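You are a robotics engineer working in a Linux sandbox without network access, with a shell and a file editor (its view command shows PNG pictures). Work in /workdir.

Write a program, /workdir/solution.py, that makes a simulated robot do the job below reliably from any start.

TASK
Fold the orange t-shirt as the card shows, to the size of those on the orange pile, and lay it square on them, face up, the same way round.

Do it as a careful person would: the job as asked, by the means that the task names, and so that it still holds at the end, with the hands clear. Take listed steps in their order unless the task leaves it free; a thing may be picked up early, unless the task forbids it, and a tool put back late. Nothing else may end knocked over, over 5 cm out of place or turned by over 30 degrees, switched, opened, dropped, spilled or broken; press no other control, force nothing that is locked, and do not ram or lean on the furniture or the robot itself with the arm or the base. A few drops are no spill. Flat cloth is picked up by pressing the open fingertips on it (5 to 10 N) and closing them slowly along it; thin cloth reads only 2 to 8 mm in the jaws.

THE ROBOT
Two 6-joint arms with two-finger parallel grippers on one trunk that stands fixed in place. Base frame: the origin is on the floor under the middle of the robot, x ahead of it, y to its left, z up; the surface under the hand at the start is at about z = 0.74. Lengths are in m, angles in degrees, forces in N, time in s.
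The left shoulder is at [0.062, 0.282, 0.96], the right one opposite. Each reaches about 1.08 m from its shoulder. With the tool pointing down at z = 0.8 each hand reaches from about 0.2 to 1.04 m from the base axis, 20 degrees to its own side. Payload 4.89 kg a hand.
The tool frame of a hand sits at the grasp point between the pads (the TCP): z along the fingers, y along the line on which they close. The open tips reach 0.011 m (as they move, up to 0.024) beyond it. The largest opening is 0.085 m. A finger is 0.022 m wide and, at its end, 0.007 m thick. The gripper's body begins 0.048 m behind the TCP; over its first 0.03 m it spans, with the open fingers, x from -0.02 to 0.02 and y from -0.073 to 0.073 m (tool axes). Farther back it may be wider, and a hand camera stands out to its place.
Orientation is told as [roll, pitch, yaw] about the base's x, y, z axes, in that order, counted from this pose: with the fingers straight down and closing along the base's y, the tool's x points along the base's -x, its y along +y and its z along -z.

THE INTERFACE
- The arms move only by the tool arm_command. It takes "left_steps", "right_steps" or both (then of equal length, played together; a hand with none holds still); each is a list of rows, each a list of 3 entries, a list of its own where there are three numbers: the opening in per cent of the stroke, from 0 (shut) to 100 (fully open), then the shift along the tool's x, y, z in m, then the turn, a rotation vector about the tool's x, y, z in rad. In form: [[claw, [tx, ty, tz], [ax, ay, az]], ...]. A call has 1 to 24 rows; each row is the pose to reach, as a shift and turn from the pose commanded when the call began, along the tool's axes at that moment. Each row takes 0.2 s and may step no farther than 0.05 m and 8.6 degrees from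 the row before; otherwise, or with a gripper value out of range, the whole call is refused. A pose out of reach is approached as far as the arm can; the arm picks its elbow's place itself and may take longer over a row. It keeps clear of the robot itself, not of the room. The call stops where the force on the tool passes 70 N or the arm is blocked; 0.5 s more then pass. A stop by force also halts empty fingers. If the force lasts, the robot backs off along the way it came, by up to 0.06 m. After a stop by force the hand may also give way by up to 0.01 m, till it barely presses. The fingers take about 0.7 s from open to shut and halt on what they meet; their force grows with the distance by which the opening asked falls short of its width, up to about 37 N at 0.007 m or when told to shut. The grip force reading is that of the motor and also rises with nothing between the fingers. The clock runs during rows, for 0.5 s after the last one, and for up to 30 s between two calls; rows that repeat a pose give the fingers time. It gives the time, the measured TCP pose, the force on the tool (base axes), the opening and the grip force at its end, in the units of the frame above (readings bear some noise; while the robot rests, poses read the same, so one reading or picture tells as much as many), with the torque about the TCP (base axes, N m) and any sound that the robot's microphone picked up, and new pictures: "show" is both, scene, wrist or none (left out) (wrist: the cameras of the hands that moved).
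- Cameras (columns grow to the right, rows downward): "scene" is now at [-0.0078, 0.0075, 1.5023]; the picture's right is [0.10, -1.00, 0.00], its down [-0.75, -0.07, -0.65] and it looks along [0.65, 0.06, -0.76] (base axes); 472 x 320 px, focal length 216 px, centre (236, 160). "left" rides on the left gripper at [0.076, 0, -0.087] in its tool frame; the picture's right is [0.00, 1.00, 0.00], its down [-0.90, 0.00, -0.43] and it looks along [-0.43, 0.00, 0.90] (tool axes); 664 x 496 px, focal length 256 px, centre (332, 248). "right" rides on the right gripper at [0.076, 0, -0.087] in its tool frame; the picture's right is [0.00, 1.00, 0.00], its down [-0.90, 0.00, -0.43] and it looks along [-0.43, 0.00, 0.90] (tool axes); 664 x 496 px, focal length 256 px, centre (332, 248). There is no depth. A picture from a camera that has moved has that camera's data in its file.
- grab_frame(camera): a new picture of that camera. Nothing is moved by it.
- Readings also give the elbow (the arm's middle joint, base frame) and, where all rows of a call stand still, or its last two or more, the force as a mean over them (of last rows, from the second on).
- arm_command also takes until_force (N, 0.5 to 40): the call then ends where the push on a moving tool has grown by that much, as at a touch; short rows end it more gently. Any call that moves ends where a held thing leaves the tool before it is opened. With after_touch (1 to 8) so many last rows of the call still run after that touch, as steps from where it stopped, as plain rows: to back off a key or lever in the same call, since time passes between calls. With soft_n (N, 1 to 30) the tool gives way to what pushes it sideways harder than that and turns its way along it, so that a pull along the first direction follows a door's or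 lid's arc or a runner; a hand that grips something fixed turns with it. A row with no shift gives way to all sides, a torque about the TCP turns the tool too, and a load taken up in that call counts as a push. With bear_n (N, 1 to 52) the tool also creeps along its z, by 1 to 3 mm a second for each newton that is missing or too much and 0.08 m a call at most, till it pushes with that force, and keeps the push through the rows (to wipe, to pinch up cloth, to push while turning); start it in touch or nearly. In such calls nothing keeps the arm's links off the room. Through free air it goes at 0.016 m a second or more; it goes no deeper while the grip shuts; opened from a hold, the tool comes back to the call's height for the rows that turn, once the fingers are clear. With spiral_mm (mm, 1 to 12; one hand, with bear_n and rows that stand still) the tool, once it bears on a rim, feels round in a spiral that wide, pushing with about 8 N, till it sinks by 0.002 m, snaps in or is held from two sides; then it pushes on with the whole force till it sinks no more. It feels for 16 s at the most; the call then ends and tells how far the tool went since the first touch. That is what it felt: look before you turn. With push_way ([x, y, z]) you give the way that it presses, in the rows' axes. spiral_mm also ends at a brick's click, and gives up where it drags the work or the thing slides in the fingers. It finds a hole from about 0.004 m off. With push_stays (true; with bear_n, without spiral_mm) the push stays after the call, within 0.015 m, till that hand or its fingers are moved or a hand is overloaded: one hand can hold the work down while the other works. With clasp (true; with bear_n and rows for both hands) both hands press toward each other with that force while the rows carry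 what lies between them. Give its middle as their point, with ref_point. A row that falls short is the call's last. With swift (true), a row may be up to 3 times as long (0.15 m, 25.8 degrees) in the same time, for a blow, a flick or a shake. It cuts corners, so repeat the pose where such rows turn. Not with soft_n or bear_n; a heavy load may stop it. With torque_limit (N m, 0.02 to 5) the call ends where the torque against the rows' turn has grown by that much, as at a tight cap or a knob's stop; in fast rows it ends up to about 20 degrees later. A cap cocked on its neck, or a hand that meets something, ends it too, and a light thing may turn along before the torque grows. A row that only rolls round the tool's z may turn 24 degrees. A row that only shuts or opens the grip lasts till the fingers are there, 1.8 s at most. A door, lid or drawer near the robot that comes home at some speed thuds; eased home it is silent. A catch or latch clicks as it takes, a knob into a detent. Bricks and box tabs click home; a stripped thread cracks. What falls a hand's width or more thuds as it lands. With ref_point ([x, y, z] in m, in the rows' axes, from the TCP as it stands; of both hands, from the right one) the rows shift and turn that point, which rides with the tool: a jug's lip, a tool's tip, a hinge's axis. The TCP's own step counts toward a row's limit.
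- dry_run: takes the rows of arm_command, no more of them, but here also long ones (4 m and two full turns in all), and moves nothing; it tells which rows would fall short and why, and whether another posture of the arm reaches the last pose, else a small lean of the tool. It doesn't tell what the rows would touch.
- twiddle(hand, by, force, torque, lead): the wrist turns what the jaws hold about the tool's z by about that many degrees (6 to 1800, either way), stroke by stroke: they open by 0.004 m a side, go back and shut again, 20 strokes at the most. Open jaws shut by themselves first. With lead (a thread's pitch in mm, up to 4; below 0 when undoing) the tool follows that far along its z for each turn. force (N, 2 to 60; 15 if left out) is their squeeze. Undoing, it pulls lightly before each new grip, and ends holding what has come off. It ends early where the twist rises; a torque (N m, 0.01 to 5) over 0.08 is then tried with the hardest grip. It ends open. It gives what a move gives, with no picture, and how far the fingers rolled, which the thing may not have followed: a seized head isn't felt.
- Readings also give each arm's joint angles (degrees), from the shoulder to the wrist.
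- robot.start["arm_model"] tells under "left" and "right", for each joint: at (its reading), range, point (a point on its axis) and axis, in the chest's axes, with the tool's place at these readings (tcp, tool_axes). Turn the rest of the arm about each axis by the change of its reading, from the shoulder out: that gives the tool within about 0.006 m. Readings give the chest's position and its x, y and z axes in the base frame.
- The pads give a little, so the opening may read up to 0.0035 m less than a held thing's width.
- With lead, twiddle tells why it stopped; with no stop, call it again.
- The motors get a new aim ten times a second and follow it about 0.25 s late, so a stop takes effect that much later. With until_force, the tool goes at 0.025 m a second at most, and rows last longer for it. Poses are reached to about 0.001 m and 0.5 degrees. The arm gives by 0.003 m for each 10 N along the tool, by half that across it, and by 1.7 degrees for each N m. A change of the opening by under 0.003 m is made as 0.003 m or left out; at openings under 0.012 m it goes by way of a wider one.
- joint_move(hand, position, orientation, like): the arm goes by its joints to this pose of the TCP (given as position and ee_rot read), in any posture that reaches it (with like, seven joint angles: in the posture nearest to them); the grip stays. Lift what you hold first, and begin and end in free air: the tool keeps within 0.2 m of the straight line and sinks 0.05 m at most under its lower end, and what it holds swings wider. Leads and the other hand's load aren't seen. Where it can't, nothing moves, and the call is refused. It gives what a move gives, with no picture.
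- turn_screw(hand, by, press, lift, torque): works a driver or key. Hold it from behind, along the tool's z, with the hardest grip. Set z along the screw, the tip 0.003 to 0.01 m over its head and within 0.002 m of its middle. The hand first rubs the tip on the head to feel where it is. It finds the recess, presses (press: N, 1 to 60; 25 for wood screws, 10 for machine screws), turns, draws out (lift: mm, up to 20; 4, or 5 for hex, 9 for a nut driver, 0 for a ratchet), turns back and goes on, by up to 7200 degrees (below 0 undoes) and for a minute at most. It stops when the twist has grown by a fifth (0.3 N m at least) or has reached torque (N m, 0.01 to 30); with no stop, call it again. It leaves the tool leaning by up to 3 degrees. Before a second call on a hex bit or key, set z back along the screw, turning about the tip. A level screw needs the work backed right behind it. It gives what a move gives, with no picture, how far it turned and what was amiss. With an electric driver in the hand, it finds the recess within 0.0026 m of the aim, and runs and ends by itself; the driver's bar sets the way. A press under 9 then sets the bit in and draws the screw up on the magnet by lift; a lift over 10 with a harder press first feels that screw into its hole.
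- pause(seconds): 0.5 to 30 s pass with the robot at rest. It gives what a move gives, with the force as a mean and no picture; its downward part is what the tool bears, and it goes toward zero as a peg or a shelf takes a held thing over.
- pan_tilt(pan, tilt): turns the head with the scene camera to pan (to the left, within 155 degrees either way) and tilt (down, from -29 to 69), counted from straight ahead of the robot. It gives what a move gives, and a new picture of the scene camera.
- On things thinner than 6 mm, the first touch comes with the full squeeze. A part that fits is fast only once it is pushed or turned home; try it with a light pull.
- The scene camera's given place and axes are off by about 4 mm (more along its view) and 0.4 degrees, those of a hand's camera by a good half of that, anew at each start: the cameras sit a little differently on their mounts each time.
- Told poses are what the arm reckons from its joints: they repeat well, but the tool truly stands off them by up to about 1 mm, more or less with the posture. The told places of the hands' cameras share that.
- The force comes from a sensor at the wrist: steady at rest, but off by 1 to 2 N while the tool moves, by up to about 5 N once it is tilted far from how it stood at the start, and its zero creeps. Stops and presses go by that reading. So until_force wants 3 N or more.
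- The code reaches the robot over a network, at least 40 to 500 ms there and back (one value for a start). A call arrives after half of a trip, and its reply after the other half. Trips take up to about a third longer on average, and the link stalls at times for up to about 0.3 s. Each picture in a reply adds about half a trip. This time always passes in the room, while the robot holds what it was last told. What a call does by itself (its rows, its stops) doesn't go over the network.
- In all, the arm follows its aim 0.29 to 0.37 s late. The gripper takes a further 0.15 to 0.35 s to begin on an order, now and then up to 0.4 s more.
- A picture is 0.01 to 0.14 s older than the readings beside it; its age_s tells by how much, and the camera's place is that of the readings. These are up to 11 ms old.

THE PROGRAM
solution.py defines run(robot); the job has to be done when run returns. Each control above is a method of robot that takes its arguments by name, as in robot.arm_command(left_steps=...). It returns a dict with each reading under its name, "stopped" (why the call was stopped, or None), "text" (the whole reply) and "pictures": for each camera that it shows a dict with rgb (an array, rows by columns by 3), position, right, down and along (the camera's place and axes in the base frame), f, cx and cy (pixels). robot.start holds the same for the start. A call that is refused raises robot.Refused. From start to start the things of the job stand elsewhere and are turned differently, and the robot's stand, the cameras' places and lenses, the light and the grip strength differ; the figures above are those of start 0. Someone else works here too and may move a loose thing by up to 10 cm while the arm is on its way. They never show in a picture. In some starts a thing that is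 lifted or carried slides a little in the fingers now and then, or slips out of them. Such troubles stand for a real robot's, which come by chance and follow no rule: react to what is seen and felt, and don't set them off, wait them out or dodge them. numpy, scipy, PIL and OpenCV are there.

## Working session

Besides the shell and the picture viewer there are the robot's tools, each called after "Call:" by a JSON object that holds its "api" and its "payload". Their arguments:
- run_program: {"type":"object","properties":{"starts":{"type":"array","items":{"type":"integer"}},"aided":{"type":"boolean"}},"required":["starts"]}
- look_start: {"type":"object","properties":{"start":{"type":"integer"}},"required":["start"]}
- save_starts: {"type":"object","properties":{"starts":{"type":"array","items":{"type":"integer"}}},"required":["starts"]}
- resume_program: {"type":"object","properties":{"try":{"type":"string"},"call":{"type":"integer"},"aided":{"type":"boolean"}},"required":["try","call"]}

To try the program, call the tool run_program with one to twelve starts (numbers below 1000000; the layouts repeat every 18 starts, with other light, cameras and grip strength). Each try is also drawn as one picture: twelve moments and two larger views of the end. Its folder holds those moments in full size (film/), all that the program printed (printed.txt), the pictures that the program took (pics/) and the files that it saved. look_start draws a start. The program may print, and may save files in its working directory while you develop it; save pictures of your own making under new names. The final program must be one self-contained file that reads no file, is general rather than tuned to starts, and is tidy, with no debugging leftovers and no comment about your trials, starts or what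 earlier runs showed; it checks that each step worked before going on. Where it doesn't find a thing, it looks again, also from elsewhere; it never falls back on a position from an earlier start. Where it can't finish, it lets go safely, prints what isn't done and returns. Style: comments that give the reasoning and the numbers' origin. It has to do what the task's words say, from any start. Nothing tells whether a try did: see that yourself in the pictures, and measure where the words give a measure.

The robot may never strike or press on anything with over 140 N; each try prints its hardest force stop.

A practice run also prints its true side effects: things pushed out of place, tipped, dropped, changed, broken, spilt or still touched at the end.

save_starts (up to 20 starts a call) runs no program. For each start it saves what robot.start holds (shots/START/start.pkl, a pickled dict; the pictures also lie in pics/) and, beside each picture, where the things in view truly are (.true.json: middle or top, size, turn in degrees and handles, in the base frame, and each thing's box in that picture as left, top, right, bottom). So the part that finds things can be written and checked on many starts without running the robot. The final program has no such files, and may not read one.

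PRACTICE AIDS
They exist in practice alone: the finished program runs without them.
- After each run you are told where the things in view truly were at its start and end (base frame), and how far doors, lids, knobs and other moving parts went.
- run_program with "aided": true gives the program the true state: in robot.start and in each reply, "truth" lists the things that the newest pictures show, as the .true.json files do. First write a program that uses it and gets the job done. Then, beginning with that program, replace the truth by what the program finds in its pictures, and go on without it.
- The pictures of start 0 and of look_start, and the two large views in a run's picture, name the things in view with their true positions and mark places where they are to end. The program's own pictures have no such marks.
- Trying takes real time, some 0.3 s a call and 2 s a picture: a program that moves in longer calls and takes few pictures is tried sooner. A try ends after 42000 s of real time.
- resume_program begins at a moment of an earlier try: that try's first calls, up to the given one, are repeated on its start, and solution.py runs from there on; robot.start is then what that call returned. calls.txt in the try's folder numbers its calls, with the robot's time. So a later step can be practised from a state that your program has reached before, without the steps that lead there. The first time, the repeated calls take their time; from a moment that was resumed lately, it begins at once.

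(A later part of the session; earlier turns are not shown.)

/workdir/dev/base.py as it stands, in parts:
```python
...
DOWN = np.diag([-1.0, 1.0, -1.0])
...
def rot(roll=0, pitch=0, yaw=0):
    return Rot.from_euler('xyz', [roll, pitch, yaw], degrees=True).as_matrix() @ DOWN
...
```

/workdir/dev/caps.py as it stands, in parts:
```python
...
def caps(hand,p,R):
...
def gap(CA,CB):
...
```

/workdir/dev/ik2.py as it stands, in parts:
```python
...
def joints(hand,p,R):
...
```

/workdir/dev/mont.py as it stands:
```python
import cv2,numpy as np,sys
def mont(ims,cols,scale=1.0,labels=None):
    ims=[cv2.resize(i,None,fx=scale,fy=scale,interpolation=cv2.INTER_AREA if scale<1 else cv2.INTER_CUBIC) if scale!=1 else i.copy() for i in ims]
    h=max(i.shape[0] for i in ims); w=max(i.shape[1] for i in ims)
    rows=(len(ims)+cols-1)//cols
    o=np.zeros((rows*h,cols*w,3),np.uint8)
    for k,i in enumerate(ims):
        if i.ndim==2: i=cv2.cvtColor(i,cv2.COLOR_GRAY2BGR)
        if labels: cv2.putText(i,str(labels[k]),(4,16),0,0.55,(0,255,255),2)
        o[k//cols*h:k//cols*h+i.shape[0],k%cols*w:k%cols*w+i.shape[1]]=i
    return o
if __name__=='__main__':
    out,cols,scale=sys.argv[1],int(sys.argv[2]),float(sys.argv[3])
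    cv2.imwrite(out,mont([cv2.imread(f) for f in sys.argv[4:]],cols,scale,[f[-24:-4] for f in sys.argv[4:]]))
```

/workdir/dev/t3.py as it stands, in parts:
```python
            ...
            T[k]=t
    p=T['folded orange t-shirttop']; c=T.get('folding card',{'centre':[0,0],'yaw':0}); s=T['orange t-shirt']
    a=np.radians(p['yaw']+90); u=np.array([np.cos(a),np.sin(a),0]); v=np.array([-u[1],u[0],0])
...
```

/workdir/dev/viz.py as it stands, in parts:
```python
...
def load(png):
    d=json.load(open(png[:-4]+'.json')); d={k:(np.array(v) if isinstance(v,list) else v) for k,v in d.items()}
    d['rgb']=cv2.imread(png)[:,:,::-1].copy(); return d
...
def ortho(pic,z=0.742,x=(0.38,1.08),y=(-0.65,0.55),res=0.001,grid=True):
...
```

View /workdir/dev/out/a.png

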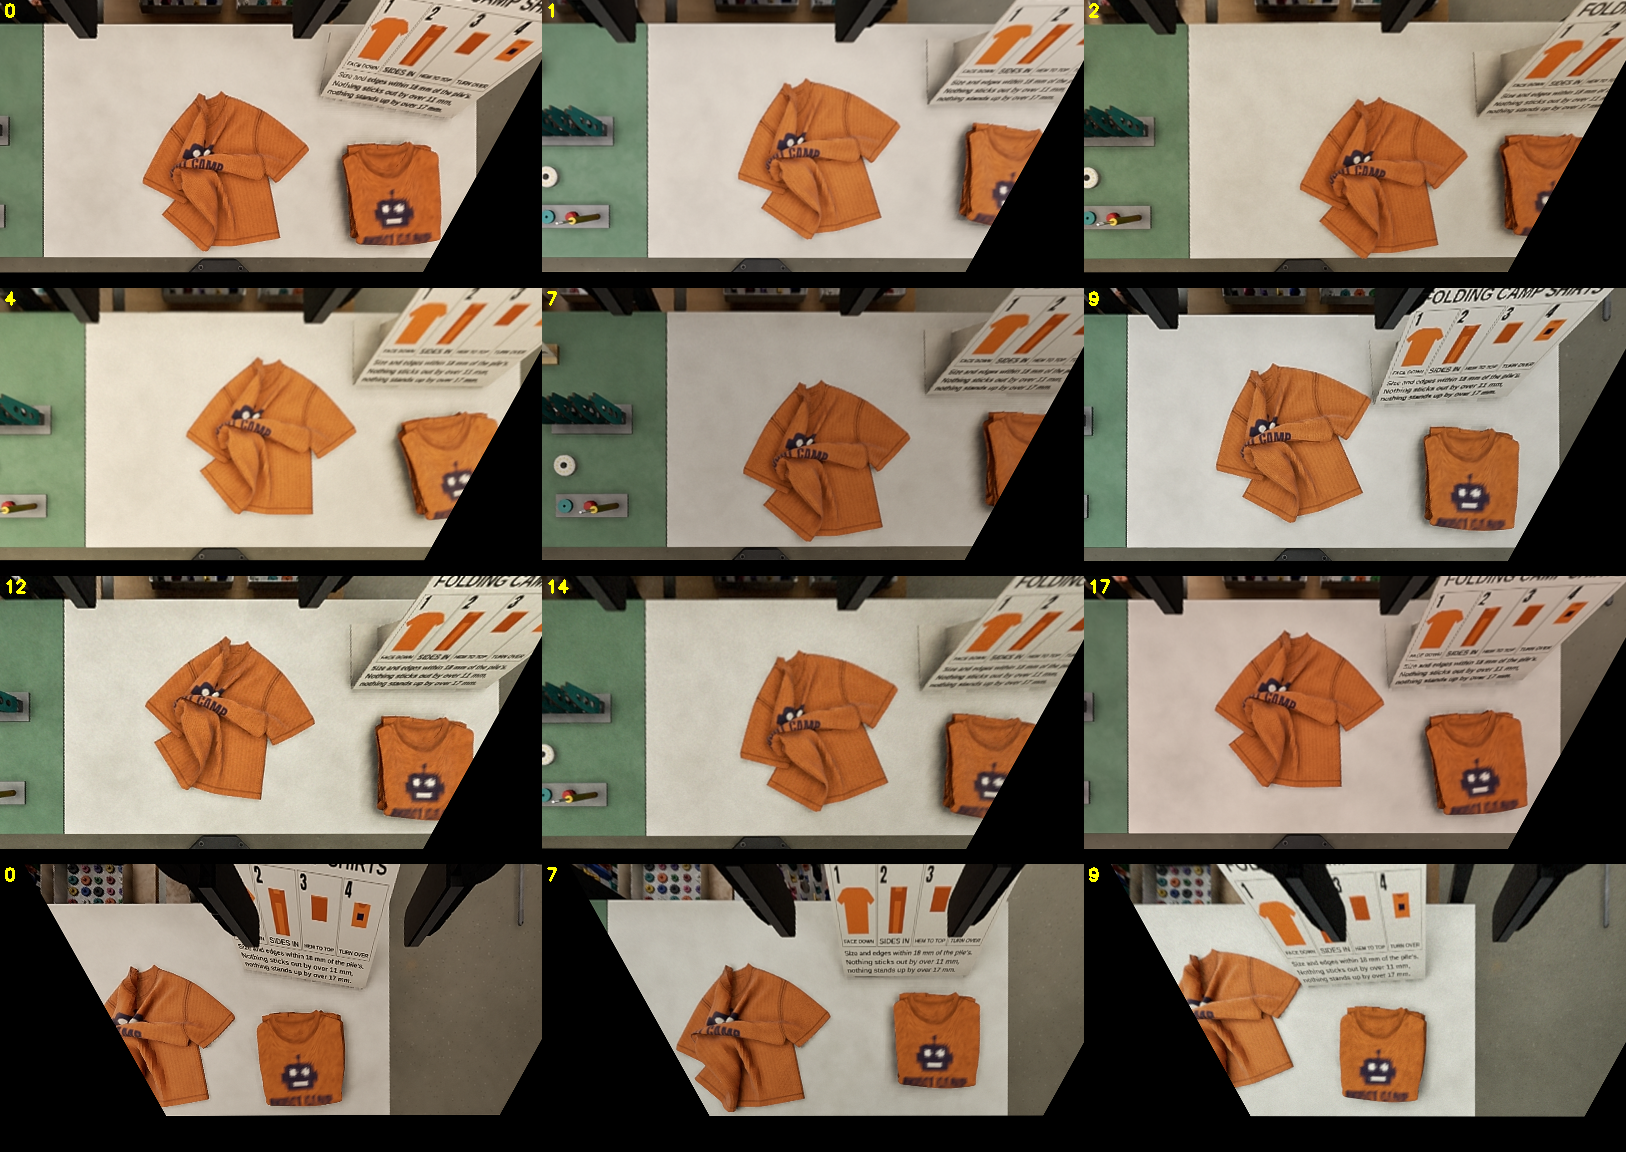

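```bash
mkdir -p /workdir/dev/src; cd /workdir/dev/src; cat > a_head.py <<'E'
"""Fold the orange t-shirt as the card shows and lay it on the pile.

The card's steps are: face down, sides in, hem to top, turn over. Each step is
planned from a hand camera's picture and checked in the next one.
"""
import cv2
import numpy as np
from scipy.spatial import cKDTree
from scipy.spatial.transform import Rotation

HANDS = ("left", "right")
SIDE = {"left": 1, "right": -1}
X, Y, Z = np.eye(3)

TABLE = 0.7405          # height at which the finger tips meet the table
CLOTH = TABLE + 0.002   # top of the flat shirt: two layers of 1 mm
TIP = 0.024             # shut finger tips reach this far beyond the TCP

# The shirt laid flat, as (along, across) from the point between the collar's peaks.
PEAK = np.array([0.0, 0.058])
SEAM = np.array([0.050, 0.153])
SLEEVE_TIP = np.array([0.135, 0.270])
SLEEVE_LOW = np.array([0.205, 0.200])
ARMPIT = np.array([0.190, 0.178])
HEM = np.array([0.472, 0.177])
SHOULDER_LINE = float(np.linalg.norm(SLEEVE_TIP - PEAK))


class Trouble(Exception):
    """A step went wrong in a way that it cannot mend by itself."""


# ---------------------------------------------------------------- geometry

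def unit(v):
    return np.asarray(v, float) / np.linalg.norm(v)


def about(axis, degrees):
    return Rotation.from_rotvec(unit(axis) * np.radians(degrees)).as_matrix()


def down(yaw=0.0):
    """Tool axes with the fingers straight down; at yaw 0 they close along y."""
    return about(Z, yaw) @ np.diag([-1.0, 1.0, -1.0])


def heading(v):
    return float(np.degrees(np.arctan2(v[1], v[0])))


def wrap(degrees, period=360.0):
    return (degrees + period / 2) % period - period / 2


def flat(v, z=0.0):
    return np.array([v[0], v[1], z])


class Frame:
    """Axes in the table's plane: u along the shirt, v to the left of u."""

    def __init__(self, origin, angle):
        self.origin, self.angle = np.array(origin, float), float(angle)
        self.u, self.v = about(Z, angle)[:2, :2].T

    def at(self, along, across):
        return self.origin + np.multiply.outer(along, self.u) + np.multiply.outer(across, self.v)

    def local(self, points):
        return (np.asarray(points) - self.origin) @ np.array([self.u, self.v]).T


def area(outline):
    return cv2.contourArea(np.float32(outline))


def resampled(outline, step=0.002):
    """The closed outline, anticlockwise, with evenly spaced points."""
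    if cv2.contourArea(np.float32(outline), True) < 0:
        outline = outline[::-1]
    ring = np.vstack([outline, outline[:1]])
    s = np.r_[0, np.cumsum(np.linalg.norm(np.diff(ring, axis=0), axis=1))]
    t = np.arange(0, s[-1], step)
    return np.c_[np.interp(t, s, ring[:, 0]), np.interp(t, s, ring[:, 1])]


def inside(outline, points):
    """How far the points lie inside the outline (negative: outside)."""
    ring = np.float32(outline)
    return np.array([cv2.pointPolygonTest(ring, (float(x), float(y)), True)
                     for x, y in np.atleast_2d(points)])


E
cat > b_vision.py <<'E'
# ------------------------------------------------------------------ vision

def onto(pic, pixels, z):
    """Where the rays through these pixels (column, row) meet the height z."""
    pixels = np.asarray(pixels, float) + 0.5
    rays = (np.array(pic["along"])
            + np.outer((pixels[:, 0] - pic["cx"]) / pic["f"], pic["right"])
            + np.outer((pixels[:, 1] - pic["cy"]) / pic["f"], pic["down"]))
    eye = np.array(pic["position"])
    reach = (z - eye[2]) / np.minimum(rays[:, 2], -0.05)
    return eye[:2] + rays[:, :2] * reach[:, None]


def pixel_of(pic, points, z):
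    d = np.c_[points, np.full(len(points), z)] - pic["position"]
    depth = np.maximum(d @ pic["along"], 1e-3)
    return np.c_[pic["cx"] + pic["f"] * (d @ pic["right"]) / depth,
                 pic["cy"] + pic["f"] * (d @ pic["down"]) / depth] - 0.5


def warmth(rgb):
    """(red - blue) / red: about 0.78 on the cloth and 0.05 on the table, in any light."""
    rgb = np.float32(rgb)
    return (rgb[..., 0] - rgb[..., 2]) / np.maximum(rgb[..., 0], 60.0)


def orange_patches(pic):
    """Outlines, in pixels, of the orange things. The cut at half the cloth's warmth
    is made in a threefold enlargement, which puts an edge to a third of a pixel."""
    rgb = cv2.GaussianBlur(np.float32(pic["rgb"]), (0, 0), 0.6)
    rgb = cv2.resize(rgb, None, fx=3, fy=3, interpolation=cv2.INTER_LINEAR)
    warm = warmth(rgb)
    mask = np.uint8((warm > 0.42) & (rgb[..., 1] < 0.85 * rgb[..., 0]))
    mask = cv2.morphologyEx(mask, cv2.MORPH_OPEN, np.ones((3, 3), np.uint8))
    rings, _ = cv2.findContours(mask, cv2.RETR_EXTERNAL, cv2.CHAIN_APPROX_NONE)
    patches = []
    for ring in rings:
        if cv2.contourArea(ring) > 400:
            smooth = cv2.blur(np.float32(np.tile(ring[:, 0], (3, 1))), (1, 5))
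            patches.append((smooth[len(ring):2 * len(ring):2] + 0.5) / 3 - 0.5)
    return patches


def table_edges(pic):
    """x of the white table's near and far edge, and y of its left edge."""
    xs, ys = np.arange(0.33, 1.10, 0.002), np.arange(-0.3, 0.75, 0.002)
    grid = np.stack(np.meshgrid(xs, ys, indexing="ij"), -1)
    where = np.float32(pixel_of(pic, grid.reshape(-1, 2), TABLE)).reshape(grid.shape)
    rgb = np.float32(cv2.remap(pic["rgb"], where, None, cv2.INTER_LINEAR))
    darkest = rgb.min(-1)
    # White is bright in all three colours; floor, green table and cloth are not.
    white = darkest > 0.72 * np.percentile(darkest, 85)
    ahead = np.flatnonzero(white.mean(1) > 0.15)
    across = np.flatnonzero(white[ahead[0]:ahead[-1]].mean(0) > 0.5)
    return xs[ahead[0]] - 0.001, xs[ahead[-1]] + 0.001, ys[across[-1]] + 0.001


def corners(outline, span=7, least=35.0):
    """Indices of the outward corners of a resampled outline."""
    before, after = outline - np.roll(outline, span, 0), np.roll(outline, -span, 0) - outline
    turn = wrap(np.degrees(np.arctan2(*after.T[::-1]) - np.arctan2(*before.T[::-1])))
    sharpest = np.max([np.roll(turn, k) for k in range(-span, span + 1)], 0)
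    return np.flatnonzero((turn >= sharpest) & (turn > least))


def shoulder_lines(outline):
    """The two edges from the collar's peaks to the sleeves' tips, or None.

    They are the only pair of nearly straight edges of that length which run between
    outward corners and start a neck's width apart. Each comes as points 2 mm apart,
    from the peak outward; going round anticlockwise, the first leads to the collar.
    """
    n, marks = len(outline), corners(outline)
    runs = []
    for i in marks:
        for j in marks:
            chord, arc = np.linalg.norm(outline[j] - outline[i]), (j - i) % n * 0.002
            if abs(chord - SHOULDER_LINE) < 0.035 and arc < 1.08 * chord:
                runs.append((i, j, abs(chord - SHOULDER_LINE) + arc - chord))
    pairs = [(e + f, i, j, k, m) for i, j, e in runs for k, m, f in runs
             if 0.03 < (k - j) % n * 0.002 < 0.20
             and 0.03 < np.linalg.norm(outline[k] - outline[j]) < 0.14]
    if not pairs:
        return None
    _, i, j, k, m = min(pairs)
    return (outline[(j - np.arange((j - i) % n + 1)) % n],
            outline[(k + np.arange((m - k) % n + 1)) % n])


E
cd ..; cat > v1.py <<'E'
from viz import load,ortho
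from mont import mont
import glob,time,json
exec(open('src/a_head.py').read()+open('src/b_vision.py').read())
def draw(o,P,col,x,y,res,closed=True,r=0):
    q=np.c_[(y[1]-P[:,1])/res,(x[1]-P[:,0])/res]
    if r:
        for a in q: cv2.circle(o,tuple(int(round(t)) for t in a),r,col,1)
    else: cv2.polylines(o,[np.int32(np.round(q*8))],closed,col,1,cv2.LINE_AA,3)
if __name__=='__main__':
  ims=[];lab=[];x=(0.40,1.0);y=(-0.36,0.36);res=0.0015
  for i in (0,1,2,4,7,9,12,14,17):
    f=sorted(glob.glob('../runs/012_start%d/pics/00[1-9]_left.png'%i))[0]; pic=load(f)
    t=time.time(); P=orange_patches(pic); t1=time.time()-t
    O=[onto(pic,p,CLOTH) for p in P]
    e=table_edges(pic)
    print(i,np.round(e,3),'%.2f'%t1,[(round(area(o),4),*o.mean(0).round(2).tolist()) for o in O if o[:,0].min()<1.0])
    o=ortho(pic,x=x,y=y,res=res,grid=False)
    S=resampled(max((a for a in O if a[:,0].mean()<1),key=area)); draw(o,S,(255,0,0),x,y,res); draw(o,S[corners(S)],(0,0,255),x,y,res,r=5)
    L=shoulder_lines(S)
    for l,c in zip(L,((0,255,0),(255,255,0))): draw(o,l,c,x,y,res,False)
    T=[t for t in json.load(open('../shots/%d/pics/000_scene.true.json'%i))['things'] if t['name']=='orange t-shirt'][0]
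    print('   tips err',(L[0][-1]-T['own_corners'][2][:2]).round(4),(L[1][-1]-T['own_corners'][3][:2]).round(4),[len(l) for l in L])
    ims.append(o); lab.append(str(i))
  cv2.imwrite('out/a.png',mont(ims,3,1,lab))
E
python v1.py
```

```text
0 [0.433 0.993 0.497] 0.10 [(0.0013, 1.03, 0.69), (0.0142, 1.02, 0.17), (0.0047, 1.03, 0.9), (0.0004, 0.97, 0.97), (0.0022, 0.95, -0.53), (0.0064, 0.96, -0.32), (0.0022, 0.93, -0.63), (0.0039, 0.94, -0.41), (0.0004, 0.88, 0.86), (0.0007, 0.9, 0.77), (0.001, 0.89, 0.94), (0.0016, 0.53, 0.67), (0.0527, 0.57, -0.34), (0.0956, 0.62, 0.06)]
   tips err [-0.0106 -0.001 ] [-0.0094  0.0003] [129, 129]
1 [0.431 0.995 0.347] 0.05 [(0.0147, 1.02, 0.09), (0.0026, 1.02, -0.25), (0.0098, 1.02, 0.72), (0.0011, 0.96, -0.72), (0.0014, 0.99, 0.93), (0.0032, 0.95, -0.6), (0.0055, 0.95, -0.51), (0.0082, 0.88, 0.86), (0.0003, 0.53, 0.48), (0.0006, 0.53, 0.53), (0.0281, 0.63, -0.48), (0.0953, 0.65, -0.07)]
   tips err [-0.0104 -0.0034] [-0.0091 -0.0014] [129, 130]
2 [0.431 0.997 0.349] 0.05 [(0.0013, 1.02, 0.56), (0.0011, 1.03, 0.32), (0.0093, 1.04, 0.22), (0.0116, 1.03, 0.72), (0.0019, 0.99, 0.94), (0.0005, 0.9, 0.62), (0.0004, 0.87, 0.72), (0.0031, 0.91, -0.62), (0.0054, 0.91, -0.53), (0.0098, 0.89, 0.87), (0.0005, 0.65, 0.8), (0.0002, 0.67, 0.73), (0.0013, 0.53, 0.51), (0.0292, 0.62, -0.47), (0.0973, 0.6, -0.12)]
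   tips err [-0.0082 -0.004 ] [-0.0088  0.0001] [130, 130]
4 [0.429 0.993 0.395] 0.05 [(0.0026, 1.02, 0.61), (0.0007, 1.01, 0.34), (0.0184, 1.02, 0.09), (0.0055, 1.03, 0.84), (0.0009, 1.01, -0.23), (0.0013, 1.01, 0.98), (0.0019, 0.99, -0.63), (0.0016, 0.98, -0.72), (0.0059, 0.97, -0.41), (0.0035, 0.96, -0.5), (0.0004, 0.9, 0.67), (0.0087, 0.89, 0.9), (0.0003, 0.67, 0.78), (0.0004, 0.53, 0.53), (0.0005, 0.53, 0.58), (0.0957, 0.66, -0.05), (0.0371, 0.63, -0.46)]
   tips err [-0.0123 -0.0029] [-0.011  -0.0014] [129, 130]
7 [0.429 0.993 0.301] 0.05 [(0.0087, 1.04, 0.21), (0.0033, 1.03, -0.05), (0.0022, 1.04, 0.58), (0.0043, 1.05, 0.31), (0.0032, 1.03, -0.27), (0.0054, 1.03, 0.84), (0.0013, 0.96, -0.71), (0.0032, 0.97, 0.96), (0.0005, 0.95, 0.91), (0.0034, 0.94, -0.6), (0.0058, 0.94, -0.5), (0.0004, 0.9, 0.57), (0.0006, 0.88, 0.66), (0.0079, 0.88, 0.81), (0.0006, 0.66, 0.75), (0.0189, 0.65, -0.51), (0.0004, 0.53, 0.44), (0.0008, 0.53, 0.48), (0.0968, 0.61, -0.09)]
   tips err [-0.0104 -0.0009] [-0.0115  0.0017] [129, 130]
9 [0.427 0.987 0.497] 0.05 [(0.0007, 1.0, 0.68), (0.0042, 1.03, 0.29), (0.0033, 1.02, 0.05), (0.0044, 1.02, 0.89), (0.0017, 0.95, -0.52), (0.0016, 0.94, -0.42), (0.0003, 0.9, 0.77), (0.003, 0.92, -0.3), (0.005, 0.91, -0.21), (0.0003, 0.53, 0.63), (0.0005, 0.53, 0.69), (0.0946, 0.67, 0.1), (0.0511, 0.58, -0.32)]
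   tips err [-0.014  -0.0017] [-0.0131 -0.0007] [128, 129]
12 [0.433 0.995 0.447] 0.05 [(0.0049, 1.04, 0.27), (0.0044, 1.02, 0.02), (0.0006, 1.01, -0.21), (0.0018, 1.03, 0.67), (0.0073, 1.03, 0.82), (0.0004, 1.0, 0.99), (0.0007, 0.93, -0.7), (0.0018, 0.94, -0.62), (0.0004, 0.9, 0.72), (0.0033, 0.92, -0.5), (0.0056, 0.92, -0.4), (0.0026, 0.9, 0.92), (0.0008, 0.85, 0.92), (0.0003, 0.53, 0.58), (0.0959, 0.68, 0.05), (0.0006, 0.53, 0.63), (0.0483, 0.58, -0.4)]
   tips err [-0.0085 -0.0003] [-0.0083  0.002 ] [128, 130]
14 [0.427 0.995 0.353] 0.06 [(0.0046, 1.04, 0.34), (0.0032, 1.03, -0.02), (0.0026, 1.03, -0.25), (0.008, 1.04, 0.23), (0.0047, 1.03, 0.83), (0.001, 1.01, 0.94), (0.0014, 0.94, -0.7), (0.0003, 0.9, 0.62), (0.0032, 0.92, -0.58), (0.0055, 0.92, -0.48), (0.0077, 0.87, 0.86), (0.0002, 0.52, 0.48), (0.0006, 0.52, 0.54), (0.0971, 0.67, -0.07), (0.0337, 0.59, -0.45)]
   tips err [-0.0107 -0.0049] [-0.0115  0.0001] [130, 131]
17 [0.433 0.995 0.495] 0.05 [(0.0011, 1.03, 0.5), (0.0131, 1.03, 0.18), (0.0108, 1.02, 0.8), (0.0018, 0.96, -0.57), (0.0018, 0.96, -0.47), (0.0032, 0.93, -0.35), (0.0053, 0.92, -0.25), (0.0006, 0.9, 0.76), (0.0008, 0.9, 0.95), (0.095, 0.7, 0.08), (0.0016, 0.53, 0.67), (0.0522, 0.59, -0.34)]
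   tips err [-0.0081  0.0007] [-0.0091  0.0006] [127, 129]
```

View /workdir/dev/out/a.png

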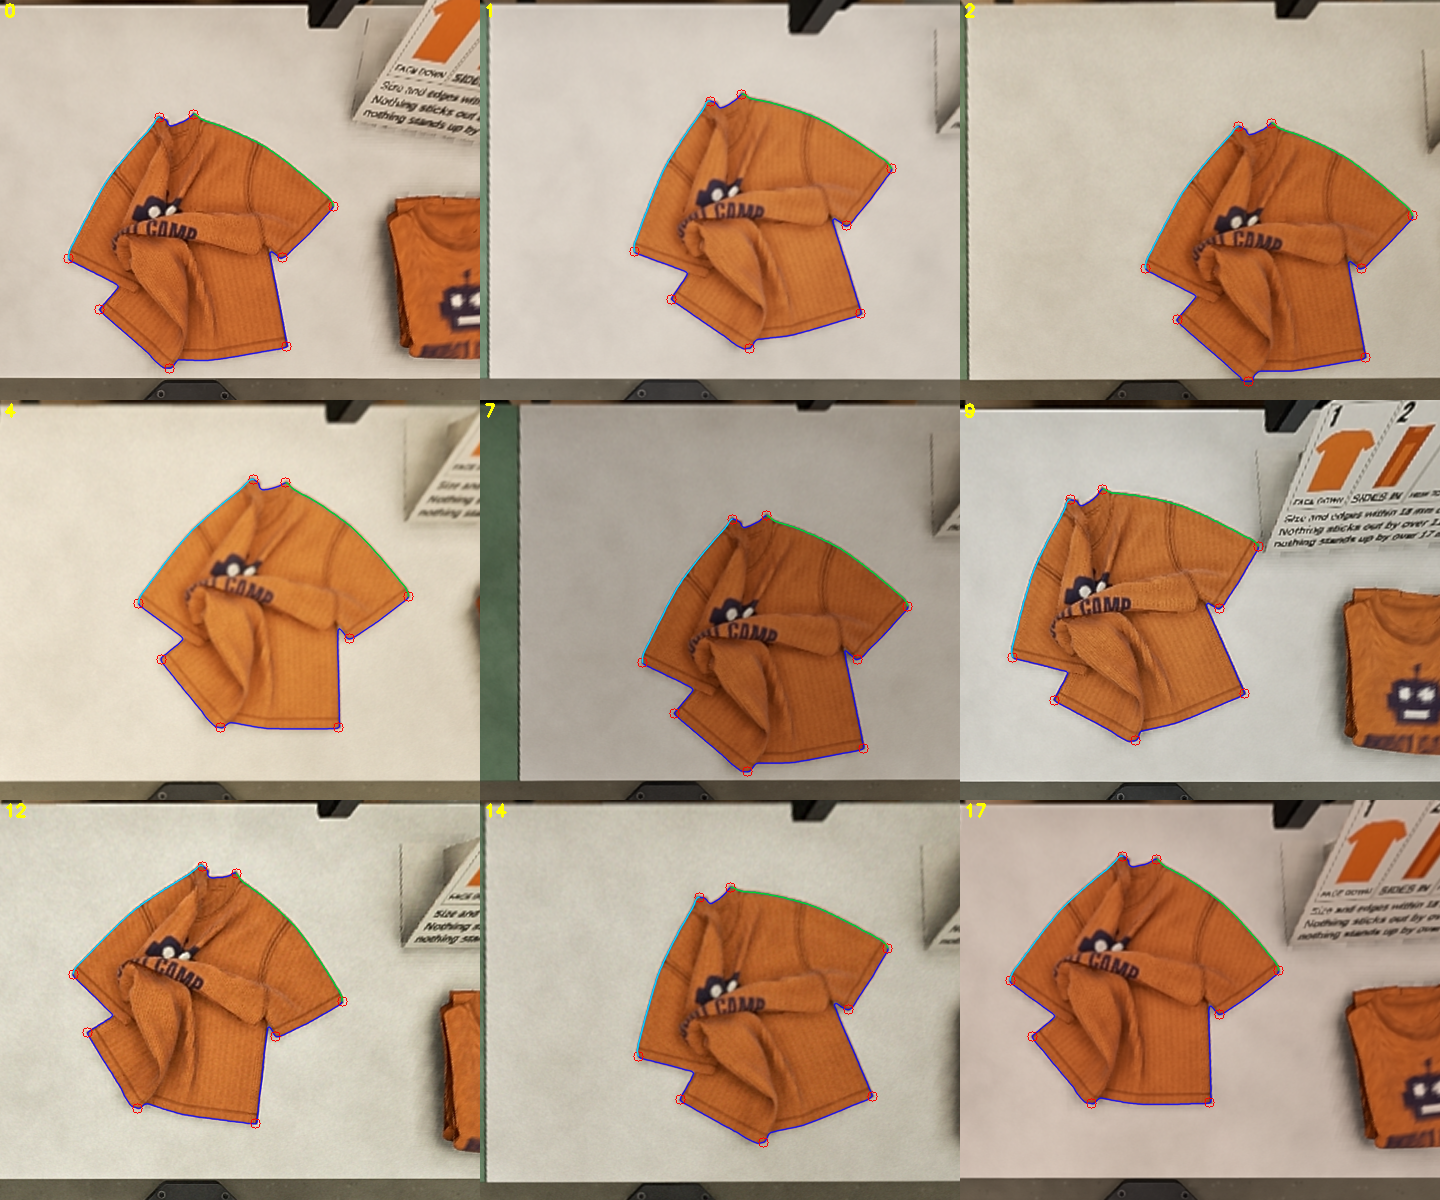

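```bash
cd /workdir/dev/src; cat > c_arms.py <<'E'
# -------------------------------------------------------------------- arms

def stretch(hand, position, axes):
    """Distance from shoulder to wrist that this pose asks for; the arm has 0.817 m.

    The links are those of the robot's arm model: the first axis stands at
    (0.06, +-0.42, 0.96), the wrist lies 0.134 m inward of the arm's plane, and its
    last two links are 0.100 and 0.242 m long.
    """
    wrist = position - 0.242 * axes[:, 2] - (0.06, 0.42 * SIDE[hand], 0.96)
    swing = np.arctan2(wrist[1], wrist[0]) + SIDE[hand] * np.arcsin(0.134 / np.hypot(*wrist[:2]))
    ahead = np.array([np.cos(swing), np.sin(swing), 0.0])
    joint = wrist - 0.100 * unit(np.cross(axes[:, 2], np.cross(Z, ahead)))
    return float(np.hypot(joint @ ahead, joint[2]))


def tips_at(point, axes, lift=0.0):
    """TCP for finger tips over this point, their lowest corner `lift` above the table."""
    corner = 0.011 * abs(axes[2, 0]) + 0.007 * abs(axes[2, 1])
    return flat(point, TABLE + lift + corner) - TIP * axes[:, 2]


def leaned(hand, point, axes, most=28):
    """These axes, leaned about the closing line just as far as the reach calls for.
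    Leaning about that line keeps both finger tips at one height."""
    tries = [about(axes[:, 1], a) @ axes for a in sorted(range(-most, most + 1, 2), key=abs)]
    needs = [stretch(hand, tips_at(point, a, 0.03), a) for a in tries]
    return next((a for a, need in zip(tries, needs) if need < 0.803), tries[int(np.argmin(needs))])


def closing_along(direction, near_yaw):
    """Fingers down and closing along this direction, in the nearer of the two ways."""
    return down(near_yaw + wrap(heading(direction) - 90 - near_yaw, 180))


class Arms:
    """Moves the hands to poses given in the base frame, as (position, axes, opening)."""

    def __init__(self, robot):
        self.robot, self.reply = robot, robot.start
        self.aim = {}
        for hand in HANDS:
            self.adopt(hand, 100.0)

    def pose(self, hand):
        turn = Rotation.from_euler("xyz", self.reply[hand + "_ee_rot"], degrees=True)
        return np.array(self.reply[hand + "_position"]), turn.as_matrix() @ down()

    def width(self, hand):
        return self.reply[hand + "_grip_width"]

    def adopt(self, hand, opening):
        """Take the measured pose for the commanded one, less what a load bends the arm:
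        0.15 mm for each newton across the tool and twice that along it."""
        position, axes = self.pose(hand)
        force = np.array(self.reply[hand + "_wrist_force"])
        if np.linalg.norm(force) > 3:
            position = position - 0.00015 * (force + axes[:, 2] * (force @ axes[:, 2]))
        self.aim[hand] = (position, axes, opening)

    def rows(self, hand, path):
        origin, base, _ = self.aim[hand]
        return [[float(opening), (base.T @ (position - origin)).tolist(),
                 Rotation.from_matrix(base.T @ axes).as_rotvec().tolist()]
                for position, axes, opening in path]

    def plan(self, goals, step):
        """Cut the way through each hand's goals into rows within a row's limits.
        What a goal leaves out (or gives as None) stays as it is."""
        paths = {hand: [self.aim[hand]] for hand in goals}
        for stage in zip(*goals.values()):
            legs, count = {}, 1
            for hand, goal in zip(goals, stage):
                old = paths[hand][-1]
                new = [o if g is None else g for o, g in zip(old, (*goal, None, None))]
                shift = np.array(new[0]) - old[0]
                turn = Rotation.from_matrix(old[1].T @ new[1]).as_rotvec()
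                legs[hand] = old, shift, turn, new[2] - old[2]
                count = max(count, np.linalg.norm(shift) / step, np.degrees(np.linalg.norm(turn)) / 8.0)
            count = int(np.ceil(count - 1e-6))
            for hand, (old, shift, turn, grip) in legs.items():
                paths[hand] += [(old[0] + shift * t, old[1] @ Rotation.from_rotvec(turn * t).as_matrix(),
                                 old[2] + grip * t) for t in np.arange(1, count + 1) / count]
        return {hand: path[1:] for hand, path in paths.items()}

    def move(self, goals, step=0.045, **options):
        """Play the goals of one hand or both together. Tells whether they got there."""
        paths = self.plan(goals, step)
        for first in range(0, len(next(iter(paths.values()))), 24):
            parts = {hand: path[first:first + 24] for hand, path in paths.items()}
            self.reply = self.robot.arm_command(
                **{hand + "_steps": self.rows(hand, part) for hand, part in parts.items()}, **options)
            arrived = not self.reply["stopped"]
            for hand, part in parts.items():
                self.aim[hand] = part[-1]
                miss = self.pose(hand)[0] - part[-1][0]
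                if "bear_n" in options:     # the tool sets its own depth
                    miss -= part[-1][1][:, 2] * (miss @ part[-1][1][:, 2])
                arrived &= bool(np.linalg.norm(miss) < 0.012)
            if options or not arrived:
                for hand, part in parts.items():
                    self.adopt(hand, part[-1][2])
            if not arrived:
                return False
        return True

    def go(self, goals, step=0.045, **options):
        if not self.move(goals, step, **options):
            raise Trouble("a hand was stopped on its way or could not reach")

    def raised(self, hand, by):
        return (self.aim[hand][0] + by * Z,)

    def picture(self, hand):
        return self.robot.grab_frame(camera=hand)["pictures"][hand]


E
cat > d_job.py <<'E'
# ----------------------------------------------------------------- the job

ASKEW = 21.0
PINCH_OPENING = 42      # per cent
EMPTY = 0.0008
GRIP_ARC = 0.10


class Job:
    def __init__(self, robot):
        self.arms = Arms(robot)
        self.pile = None

    # ---- looking

    def overview(self, y=0.13):
        """Raise both hands and return the left hand's picture of the whole table."""
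        arms = self.arms
        goals = {"left": (np.array([0.66, y, 1.21]), about(Y, -3) @ down(), 100),
                 "right": (np.array([0.66, -0.40, 1.10]), down(), 100)}
        arms.go({hand: [arms.raised(hand, max(0.0, 0.84 - arms.aim[hand][0][2])), goal, goal]
                 for hand, goal in goals.items()})
        return arms.picture("left")

    def patches_on_table(self, pic):
        outlines = [(onto(pic, patch, CLOTH), patch) for patch in orange_patches(pic)]
        return [patch for outline, patch in outlines
                if outline[:, 0].min() < self.far - 0.05 and outline[:, 1].min() < self.left - 0.05]

    def shirt_in(self, pic):
        outlines = [onto(pic, patch, CLOTH) for patch in self.patches_on_table(pic)]
        outlines = [o for o in outlines if self.pile is None or inside(o, self.pile.origin)[0] < 0]
        return resampled(max(outlines, key=area))

    def survey(self):
        pic = self.overview()
        self.near, self.far, self.left = table_edges(pic)
        shirt = self.shirt_in(pic)
        pic = self.arms.picture("right")
        outlines = [onto(pic, patch, 0.775) for patch in self.patches_on_table(pic)]
        pile = max((o for o in outlines if inside(shirt, o.mean(0))[0] < -0.05), key=area)
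        self.pile = Frame(pile.mean(0), 0)
        self.pile_left = pile[:, 1].max()
        return shirt

    # ---- cloth handling

    def pinch(self, grips, opening=PINCH_OPENING):
        """Press the open tips on the cloth at each hand's (point, axes) and shut them."""
        arms = self.arms
        arms.go({hand: [(tips_at(point, axes, 0.05), axes, opening), (tips_at(point, axes, 0.005),)]
                 for hand, (point, axes) in grips.items()})
        arms.move({hand: [(), (None, None, 0)] for hand in grips}, bear_n=7)
        return all(arms.width(hand) > EMPTY for hand in grips)

    # ---- step 1

    def face_down(self, shirt):
        arms = self.arms
        lines = dict(zip(("right", "left"), shoulder_lines(shirt)))
        grips = {}
        for hand, line in lines.items():
            k = len(line) - 1 - int((0.258 - GRIP_ARC) / 0.002)
            along = unit(line[k + 10] - line[k - 10])
            inward = SIDE[hand] * np.array([-along[1], along[0]])
            point = line[k] + 0.012 * inward
            grips[hand] = point, leaned(hand, point, closing_along(along, 20 * SIDE[hand]))
        if not self.pinch(grips):
            raise Trouble("no pinch")
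        held = np.array([np.interp(GRIP_ARC, [0, 0.107, 0.252], c) for c in zip(PEAK, SEAM, SLEEVE_TIP)]) + (0.010, -0.006)
        hang = HEM[0] - held[0] + 0.03
        frame = Frame((self.near + 0.033, max(self.pile_left + 0.225, min(self.left - 0.36, 0.0))), ASKEW)

        def holding(hand, along, height, pitch):
            axes = about(Z, frame.angle) @ about(Y, -pitch) @ down(15 * SIDE[hand])
            return flat(frame.at(along, SIDE[hand] * held[1]), TABLE + height) - 0.015 * axes[:, 2], axes

        arms.go({hand: [arms.raised(hand, 0.05), holding(hand, 0.33, 0.30, 35),
                        holding(hand, 0.49, hang + 0.04, 68), (), (), ()] for hand in HANDS})
        arms.go({hand: [holding(hand, 0.49, hang - 0.02, 68), holding(hand, 0.22, 0.15, 62),
                        holding(hand, held[0] + 0.03, 0.06, 56), holding(hand, held[0], 0.04, 54)]
                 for hand in HANDS}, step=0.035)
        arms.go({hand: [(None, None, 40)] for hand in HANDS})
        arms.go({hand: [holding(hand, held[0] - 0.02, 0.07, 50), holding(hand, held[0], 0.14, 30)] for hand in HANDS})
        return frame


E
cat > z_run.py <<'E'
def run(robot):
    job = Job(robot)
E
cd ..; cat > harness.py <<'E'


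# ======================= development harness =======================
import time as _time
np.set_printoptions(precision=4, suppress=True, linewidth=170)
class Spy:
    def __init__(s, robot):
        s.r=robot; s.start=robot.start; s.Refused=robot.Refused; s.t0=_time.time(); s.cams=(); s.n=0
        if robot.start['time']>0: s.start=robot.pause(seconds=0.5)
    def truth(s,r):
        for t in r.get('truth') or []:
            if t['name']=='orange t-shirt': print('   truth',{k:v for k,v in t.items() if k not in('name','box')})
    def arm_command(s, **kw):
        r=s.r.arm_command(**kw); s.n+=1
        hs=[h for h in HANDS if h+'_steps' in kw]
        print('#%d t%.1f real %.0f n%d %s'%(s.n,r['time'],_time.time()-s.t0,len(kw[hs[0]+'_steps']),{k:v for k,v in kw.items() if 'steps' not in k} or ''),
              *['| %s %s %s F%s w%.4f g%.0f'%(h[0],r[h+'_position'],r[h+'_ee_rot'],r[h+'_wrist_force'],r[h+'_grip_width'],r[h+'_finger_force']) for h in hs])
        extra=[l[:300] for l in r['text'].split('\n') if any(w in l for w in ('short','stopped','sound','heard','left the','slip','slid'))]
        if extra or r['stopped']: print('      >>',r['stopped'],extra)
        if s.cams and min(r[h+'_position'][2] for h in hs)<1.09 or s.cams and r[hs[0]+'_grip_width']<0.02:
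            for c in s.cams:
                if c=='scene' or c in hs: s.r.grab_frame(camera=c); s.n+=1
        return r
    def grab_frame(s, **kw):
        r=s.r.grab_frame(**kw); s.n+=1
        if r[kw['camera']+'_position'][2]>0.95 if kw['camera']!='scene' else False: s.truth(r)
        return r
    def __getattr__(s,k):
        s.n+=1
        return getattr(s.r,k)
def begin(robot, cams=(), **known):
    spy=Spy(robot); spy.cams=cams; job=Job(spy)
    for h in HANDS:
        w=spy.start[h+'_grip_width']; job.arms.adopt(h, 0 if w<0.013 else min(100,w/0.0853*100))
    job.__dict__.update(known)
    return job
E
cat > mk.sh <<'E'
#!/bin/bash
# usage: mk.sh experiment.py   (no argument: the clean program)
cd /workdir/dev
if [ -z "$1" ]; then cat src/*.py > ../solution.py; else cat src/*.py harness.py "$1" > ../solution.py; fi
python -m py_compile ../solution.py && rm -rf ../__pycache__
E
chmod +x mk.sh; cat > e1.py <<'E'
def run(robot):
    global GRIP_ARC
    job=begin(robot,cams=('left','right'))
    shirt=job.survey()
    print(job.near,job.far,job.left,job.pile.origin,job.pile_left)
    GRIP_ARC=0.16 if job.left>0.45 else 0.13
    f=job.face_down(shirt); print(GRIP_ARC,f.origin)
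    job.overview()
E
./mk.sh e1.py
```

```text
(no output)
```

Call:
{"api": "run_program", "payload": {"starts": [0,7], "aided": true}}

```text
start 0: the program crashed; ended at 3 s after 2 calls; force stops 0; side effects: none; picture: runs/013_start0/film.png
truly, at the start (base frame, m): orange t-shirt middle [0.636, 0.08, 0.751], its own corners (two of the hem, then the upper outer ends) [[0.534, 0.212, 0.742], [0.478, -0.074, 0.742], [0.702, -0.138, 0.741], [0.622, 0.257, 0.741]], the middle of its top edge [0.808, 0.122, 0.742], 54% lying open; folded orange t-shirt middle [0.584, -0.321, 0.771], turned -86.0 degrees; folded orange t-shirt middle [0.597, -0.325, 0.75], turned -88.0 degrees; folding card middle [0.87, -0.339, 0.842], turned -100.0 degrees; lantern stem middle [0.53, 0.616, 0.808], turned -90.0 degrees; teal lantern rib middle [0.732, 0.598, 0.81], turned -180.0 degrees
truly, at the end (base frame, m): orange t-shirt middle [0.636, 0.08, 0.751], its own corners (two of the hem, then the upper outer ends) [[0.534, 0.212, 0.742], [0.478, -0.074, 0.742], [0.702, -0.138, 0.741], [0.622, 0.257, 0.741]], the middle of its top edge [0.808, 0.122, 0.742], 54% lying open; folded orange t-shirt middle [0.584, -0.321, 0.771], turned -86.0 degrees; folded orange t-shirt middle [0.597, -0.325, 0.75], turned -88.0 degrees; folding card middle [0.87, -0.339, 0.842], turned -100.0 degrees
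#1 t2.5 real 3 n9  | l [0.6604, 0.1299, 1.2096] [-0.1, -2.7, 0.1] F[-0.1, 0.4, 0.5] w0.0853 g0 | r [0.6598, -0.4005, 1.0999] [0.1, 0.0, 0.1] F[0.0, -0.2, -0.6] w0.0853 g0
Traceback (most recent call last):
  File "solution.py", line 429, in run
    shirt=job.survey()
  File "solution.py", line 336, in survey
    pic = self.overview()
  File "solution.py", line 323, in overview
    return arms.picture("left")
           ~~~~~~~~~~~~^^^^^^^^
  File "solution.py", line 298, in picture
    return self.robot.grab_frame(camera=hand)["pictures"][hand]
           ~~~~~~~~~~~~~~~~~~~~~^^^^^^^^^^^^^
  File "solution.py", line 415, in grab_frame
    if r[kw['camera']+'_position'][2]>0.95 if kw['camera']!='scene' else False: s.truth(r)
       ~^^^^^^^^^^^^^^^^^^^^^^^^^^
KeyError: 'left_position'

start 7: the program crashed; ended at 3 s after 2 calls; force stops 0; side effects: none; picture: runs/013_start7/film.png
truly, at the start (base frame, m): orange t-shirt middle [0.634, -0.062, 0.751], its own corners (two of the hem, then the upper outer ends) [[0.531, 0.069, 0.742], [0.478, -0.218, 0.742], [0.702, -0.28, 0.741], [0.618, 0.115, 0.741]], the middle of its top edge [0.806, -0.018, 0.742], 54% lying open; folded orange t-shirt middle [0.628, -0.55, 0.771], turned -90.0 degrees; folded orange t-shirt middle [0.637, -0.558, 0.75], turned -93.0 degrees; lantern stem middle [0.53, 0.416, 0.808], turned -90.0 degrees; teal lantern rib middle [0.732, 0.398, 0.81], turned -180.0 degrees
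truly, at the end (base frame, m): orange t-shirt middle [0.634, -0.062, 0.751], its own corners (two of the hem, then the upper outer ends) [[0.531, 0.069, 0.742], [0.478, -0.218, 0.742], [0.702, -0.28, 0.741], [0.618, 0.115, 0.741]], the middle of its top edge [0.806, -0.018, 0.742], 54% lying open; folded orange t-shirt middle [0.628, -0.55, 0.771], turned -90.0 degrees; folding card middle [0.875, -0.481, 0.842], turned -89.0 degrees; folded orange t-shirt middle [0.637, -0.558, 0.75], turned -93.0 degrees
#1 t2.2 real 2 n7  | l [0.66, 0.1298, 1.2096] [0.0, -3.0, -0.1] F[0.1, 0.5, -0.6] w0.0853 g0 | r [0.6598, -0.4003, 1.0997] [0.0, 0.1, 0.0] F[0.4, -0.5, -0.3] w0.0853 g0
Traceback (most recent call last):
  File "solution.py", line 429, in run
    shirt=job.survey()
  File "solution.py", line 336, in survey
    pic = self.overview()
  File "solution.py", line 323, in overview
    return arms.picture("left")
           ~~~~~~~~~~~~^^^^^^^^
  File "solution.py", line 298, in picture
    return self.robot.grab_frame(camera=hand)["pictures"][hand]
           ~~~~~~~~~~~~~~~~~~~~~^^^^^^^^^^^^^
  File "solution.py", line 415, in grab_frame
    if r[kw['camera']+'_position'][2]>0.95 if kw['camera']!='scene' else False: s.truth(r)
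       ~^^^^^^^^^^^^^^^^^^^^^^^^^^
KeyError: 'left_position'
```

```bash
cd /workdir/dev; python - <<'E'
s=open('harness.py').read()
s=s.replace("""        if r[kw['camera']+'_position'][2]>0.95 if kw['camera']!='scene' else False: s.truth(r)""","""        if r['pictures'][kw['camera']]['position'][2]>1.05: s.truth(r)""")
open('harness.py','w').write(s)
E
cat > mock.py <<'E'
"""kinematic stand-in: checks rows, reach, joint limits, gaps; draws flat pictures"""
import numpy as np,cv2,json,pickle
from scipy.spatial.transform import Rotation as Rot
from ik2 import joints
from caps import caps,gap
from base import rot,DOWN
LIM=np.array([[-170,170],[-95,112],[2,164],[-66,273],[-170,170],[-175,175]])
EDGE={0:.495,1:.345,2:.345,4:.395,7:.295,9:.495,12:.445,14:.345,17:.495,3:.445,5:.395,6:.395,8:.445,10:.345,11:.445,13:.395,15:.395,16:.395}
def things(i):
    T={}
    for c in ('scene','left','right'):
        for t in json.load(open('/workdir/dev/../shots/%d/pics/000_%s.true.json'%(i,c)))['things']:
            T[t['name']+('top' if t['name'].startswith('folded') and t['centre'][2]>0.76 else '')]=t
    return T
def rect(c,yaw,l,w):
    a=np.radians(yaw); u=np.array([np.cos(a),np.sin(a)]); v=np.array([-u[1],u[0]])
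    return np.array([np.array(c[:2])+i*l/2*u+j*w/2*v for i,j in ((1,1),(-1,1),(-1,-1),(1,-1))])
CRUMPLE=np.load('/workdir/dev/crumple.npy')
class Mock:
    class Refused(Exception): pass
    def __init__(s,i,verbose=False):
        st=pickle.load(open('/workdir/shots/%d/start.pkl'%i,'rb')); s.T=things(i); s.verbose=verbose
        s.pose={h:(np.array(st[h+'_position']),rot(*st[h+'_ee_rot']),100) for h in ('left','right')}
        s.edge=s.T['teal lantern rib']['centre'][1]*0+EDGE[i]; s.t=0; s.n=0; s.worst={}
        t=s.T['orange t-shirt']; o=np.array(t['own_corners'])[:,:2]; o0=np.array([[0.534,0.212],[0.478,-0.074],[0.702,-0.138],[0.622,0.257]])
        M,_=cv2.estimateAffinePartial2D(o0.astype('f4'),o.astype('f4'),method=cv2.LMEDS); s.shirt=CRUMPLE@M[:,:2].T+M[:,2]; s.shirt_z=0.742
        p=s.T['folded orange t-shirttop']; s.pile=rect(p['centre'],p['yaw']+90,0.235,0.205)
        s.start=s.read(); s.hook=None
    def read(s,**k):
        r=dict(time=s.t,stopped=None,text='',pictures={},**k)
        for h,(p,R,c) in s.pose.items():
            r[h+'_position']=p.round(4).tolist(); r[h+'_ee_rot']=Rot.from_matrix(R@DOWN).as_euler('xyz',degrees=True).round(2).tolist()
            r[h+'_wrist_force']=[0,0,0]; r[h+'_grip_width']=max(0.004,c*0.000853); r[h+'_finger_force']=0
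        return r
    def note(s,key,val,txt):
        if key not in s.worst or val>s.worst[key][0]: s.worst[key]=(round(float(val),3),txt)
    def arm_command(s,left_steps=None,right_steps=None,**kw):
        S={h:r for h,r in (('left',left_steps),('right',right_steps)) if r}; s.n+=1
        n=len(next(iter(S.values()))); assert 1<=n<=24 and all(len(r)==n for r in S.values())
        base=dict(s.pose)
        for k in range(n):
            for h,rows in S.items():
                c,t,w=rows[k]; p0,R0,_=base[h]; assert 0<=c<=100
                p=p0+R0@t; R=R0@Rot.from_rotvec(w).as_matrix(); pp,RR,_=s.pose[h]
                rv=np.degrees(Rot.from_matrix(RR.T@R).as_rotvec())
                assert np.linalg.norm(p-pp)<=0.05 and (np.linalg.norm(rv)<=8.6 or np.linalg.norm(rv[:2])<1e-3 and abs(rv[2])<=24),(k,p-pp,rv)
                s.pose[h]=(p,R,c); q,D=joints(h,p,R)
                s.note('D '+h,D,'call %d row %d'%(s.n,k))
                over=np.maximum(LIM[:,0]-q,q-LIM[:,1]); over[2]=q[2]-164; s.note('joint '+h,over.max(),'q%d call %d row %d'%(over.argmax()+1,s.n,k))
                s.note('sing '+h,abs(q[4]-90),'call %d'%s.n)
            C={h:caps(h,*s.pose[h][:2])[0] for h in s.pose}
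            g=gap(C['left'],C['right']); s.note('-gap',-g[0],'%s call %d row %d'%(g[1],s.n,k))
            for h in S:
                for name,(a,b,r) in C[h].items():
                    if name=='fing': continue
                    P=a+(b-a)*np.linspace(0,1,6)[:,None]
                    d=np.hypot(np.maximum(0.43-P[:,0],0),np.maximum(P[:,2]-0.74,0)).min()-r
                    s.note('-table',-d,'%s %s call %d row %d'%(h,name,s.n,k))
        if 'bear_n' in kw:
            for h in S:
                p,R,c=s.pose[h]; s.pose[h]=(p+0.003*R[:,2],R,c)
        s.t+=0.2*n+0.5
        if s.hook: s.hook(s)
        return s.read()
    def pause(s,seconds): s.t+=seconds; s.n+=1; return s.read()
    def dry_run(s,**k): s.n+=1; return dict(text='every row is in reach')
    def grab_frame(s,camera):
        s.n+=1
        if camera=='scene': return dict(pictures={})
        p,R,c=s.pose[camera]
        pic=dict(position=p+R@(0.076,0,-0.087),right=R[:,1],down=R@(-0.903,0,-0.43),along=R@(-0.43,0,0.903),f=256.,cx=332.,cy=248.)
        u,v=np.meshgrid(np.arange(664)+.5,np.arange(496)+.5)
        ray=pic['along']+((u-332)/256)[...,None]*pic['right']+((v-248)/256)[...,None]*pic['down']
        img=np.zeros((496,664,3),np.uint8)+np.uint8((95,88,80))
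        def paint(poly,z,col):
            P=pic['position'][:2]+ray[...,:2]*((z-pic['position'][2])/np.minimum(ray[...,2],-1e-3))[...,None]
            m=np.zeros((1200,2400),np.uint8); cv2.fillPoly(m,[np.int32(np.c_[poly[:,1]+1.2,poly[:,0]]*1000*8)],255,8,3)
            k=cv2.remap(m,np.float32((P[...,1]+1.2)*1000),np.float32(P[...,0]*1000),cv2.INTER_LINEAR)>127; img[k]=col
        paint(rect((0.711,s.edge+0.4),0,0.562,0.8),0.74,(95,135,105)); paint(rect((0.711,s.edge-0.52),0,0.562,1.04),0.74,(215,208,200))
        paint(s.pile,0.778,(200,105,45)); paint(s.shirt,s.shirt_z,(200,105,45))
        pic['rgb']=img
        return dict(pictures={camera:pic},text='')
    def report(s,tag=''):
        print(tag,' | '.join('%s %s %s'%(k,*v) for k,v in sorted(s.worst.items()) if not(k.startswith('sing') and v[0]<55 or k.startswith('joint') and v[0]<-8 or k.startswith('D') and v[0]<0.80 or k=='-gap' and v[0]<-0.07 or k=='-table' and v[0]<-0.025))); s.worst={}
E
python - <<'E'
from v1 import *
pic=load(sorted(glob.glob('../runs/012_start0/pics/00[1-9]_left.png'))[0])
S=resampled(max((a for a in [onto(pic,p,CLOTH) for p in orange_patches(pic)] if a[:,0].mean()<1),key=area)); np.save('crumple.npy',S)
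E
cat > m1.py <<'E'
from mock import *
import glob
exec(''.join(open(f).read() for f in sorted(glob.glob('src/*.py'))))
for GRIP_ARC in (0.10,0.16):
  for i in (0,7,9,14,17):
    m=Mock(i); job=Job(m); shirt=job.survey(); m.report('survey %d'%i)
    f=job.face_down(shirt); job.overview(); m.report('down %s'%f.origin.round(3))
E
python m1.py
```

```text
survey 0 Traceback (most recent call last):
  File "/workdir/dev/m1.py", line 7, in <module>
    f=job.face_down(shirt); job.overview(); m.report('down %s'%f.origin.round(3))
  File "<string>", line 368, in face_down
  File "<string>", line 353, in pinch
  File "<string>", line 271, in move
  File "<string>", line 261, in plan
IndexError: list index out of range
```

```bash
cd /workdir/dev; sed -i 's/(\*goal, None, None))/(*goal, None, None, None))/' src/c_arms.py; python m1.py
```

```text
survey 0 
down [0.462 0.016] -gap -0.048 cam-cam call 4 row 10 | -table -0.024 right cam call 7 row 19
survey 7 
down [ 0.462 -0.065] -gap -0.05 cam-cam call 4 row 9 | -table -0.024 right cam call 7 row 19
survey 9 
down [0.462 0.024] -gap -0.046 cam-cam call 4 row 12 | -table -0.024 right cam call 7 row 19 | D right 0.802 call 4 row 12
survey 14 
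down [ 0.462 -0.015] -gap -0.053 cam-cam call 4 row 9 | -table -0.024 right cam call 7 row 19
survey 17 
down [0.462 0.021] -gap -0.047 cam-cam call 4 row 11 | -table -0.024 right cam call 7 row 19
survey 0 
down [0.462 0.016] -table -0.024 right cam call 7 row 18
survey 7 
down [ 0.462 -0.065] -table -0.024 right cam call 7 row 18
survey 9 
down [0.462 0.024] -table -0.024 right cam call 7 row 18
survey 14 
down [ 0.462 -0.015] -table -0.024 right cam call 7 row 18
survey 17 
down [0.462 0.021] -table -0.024 right cam call 7 row 18
```

```bash
cd /workdir/dev; ./mk.sh e1.py
```

```text
(no output)
```

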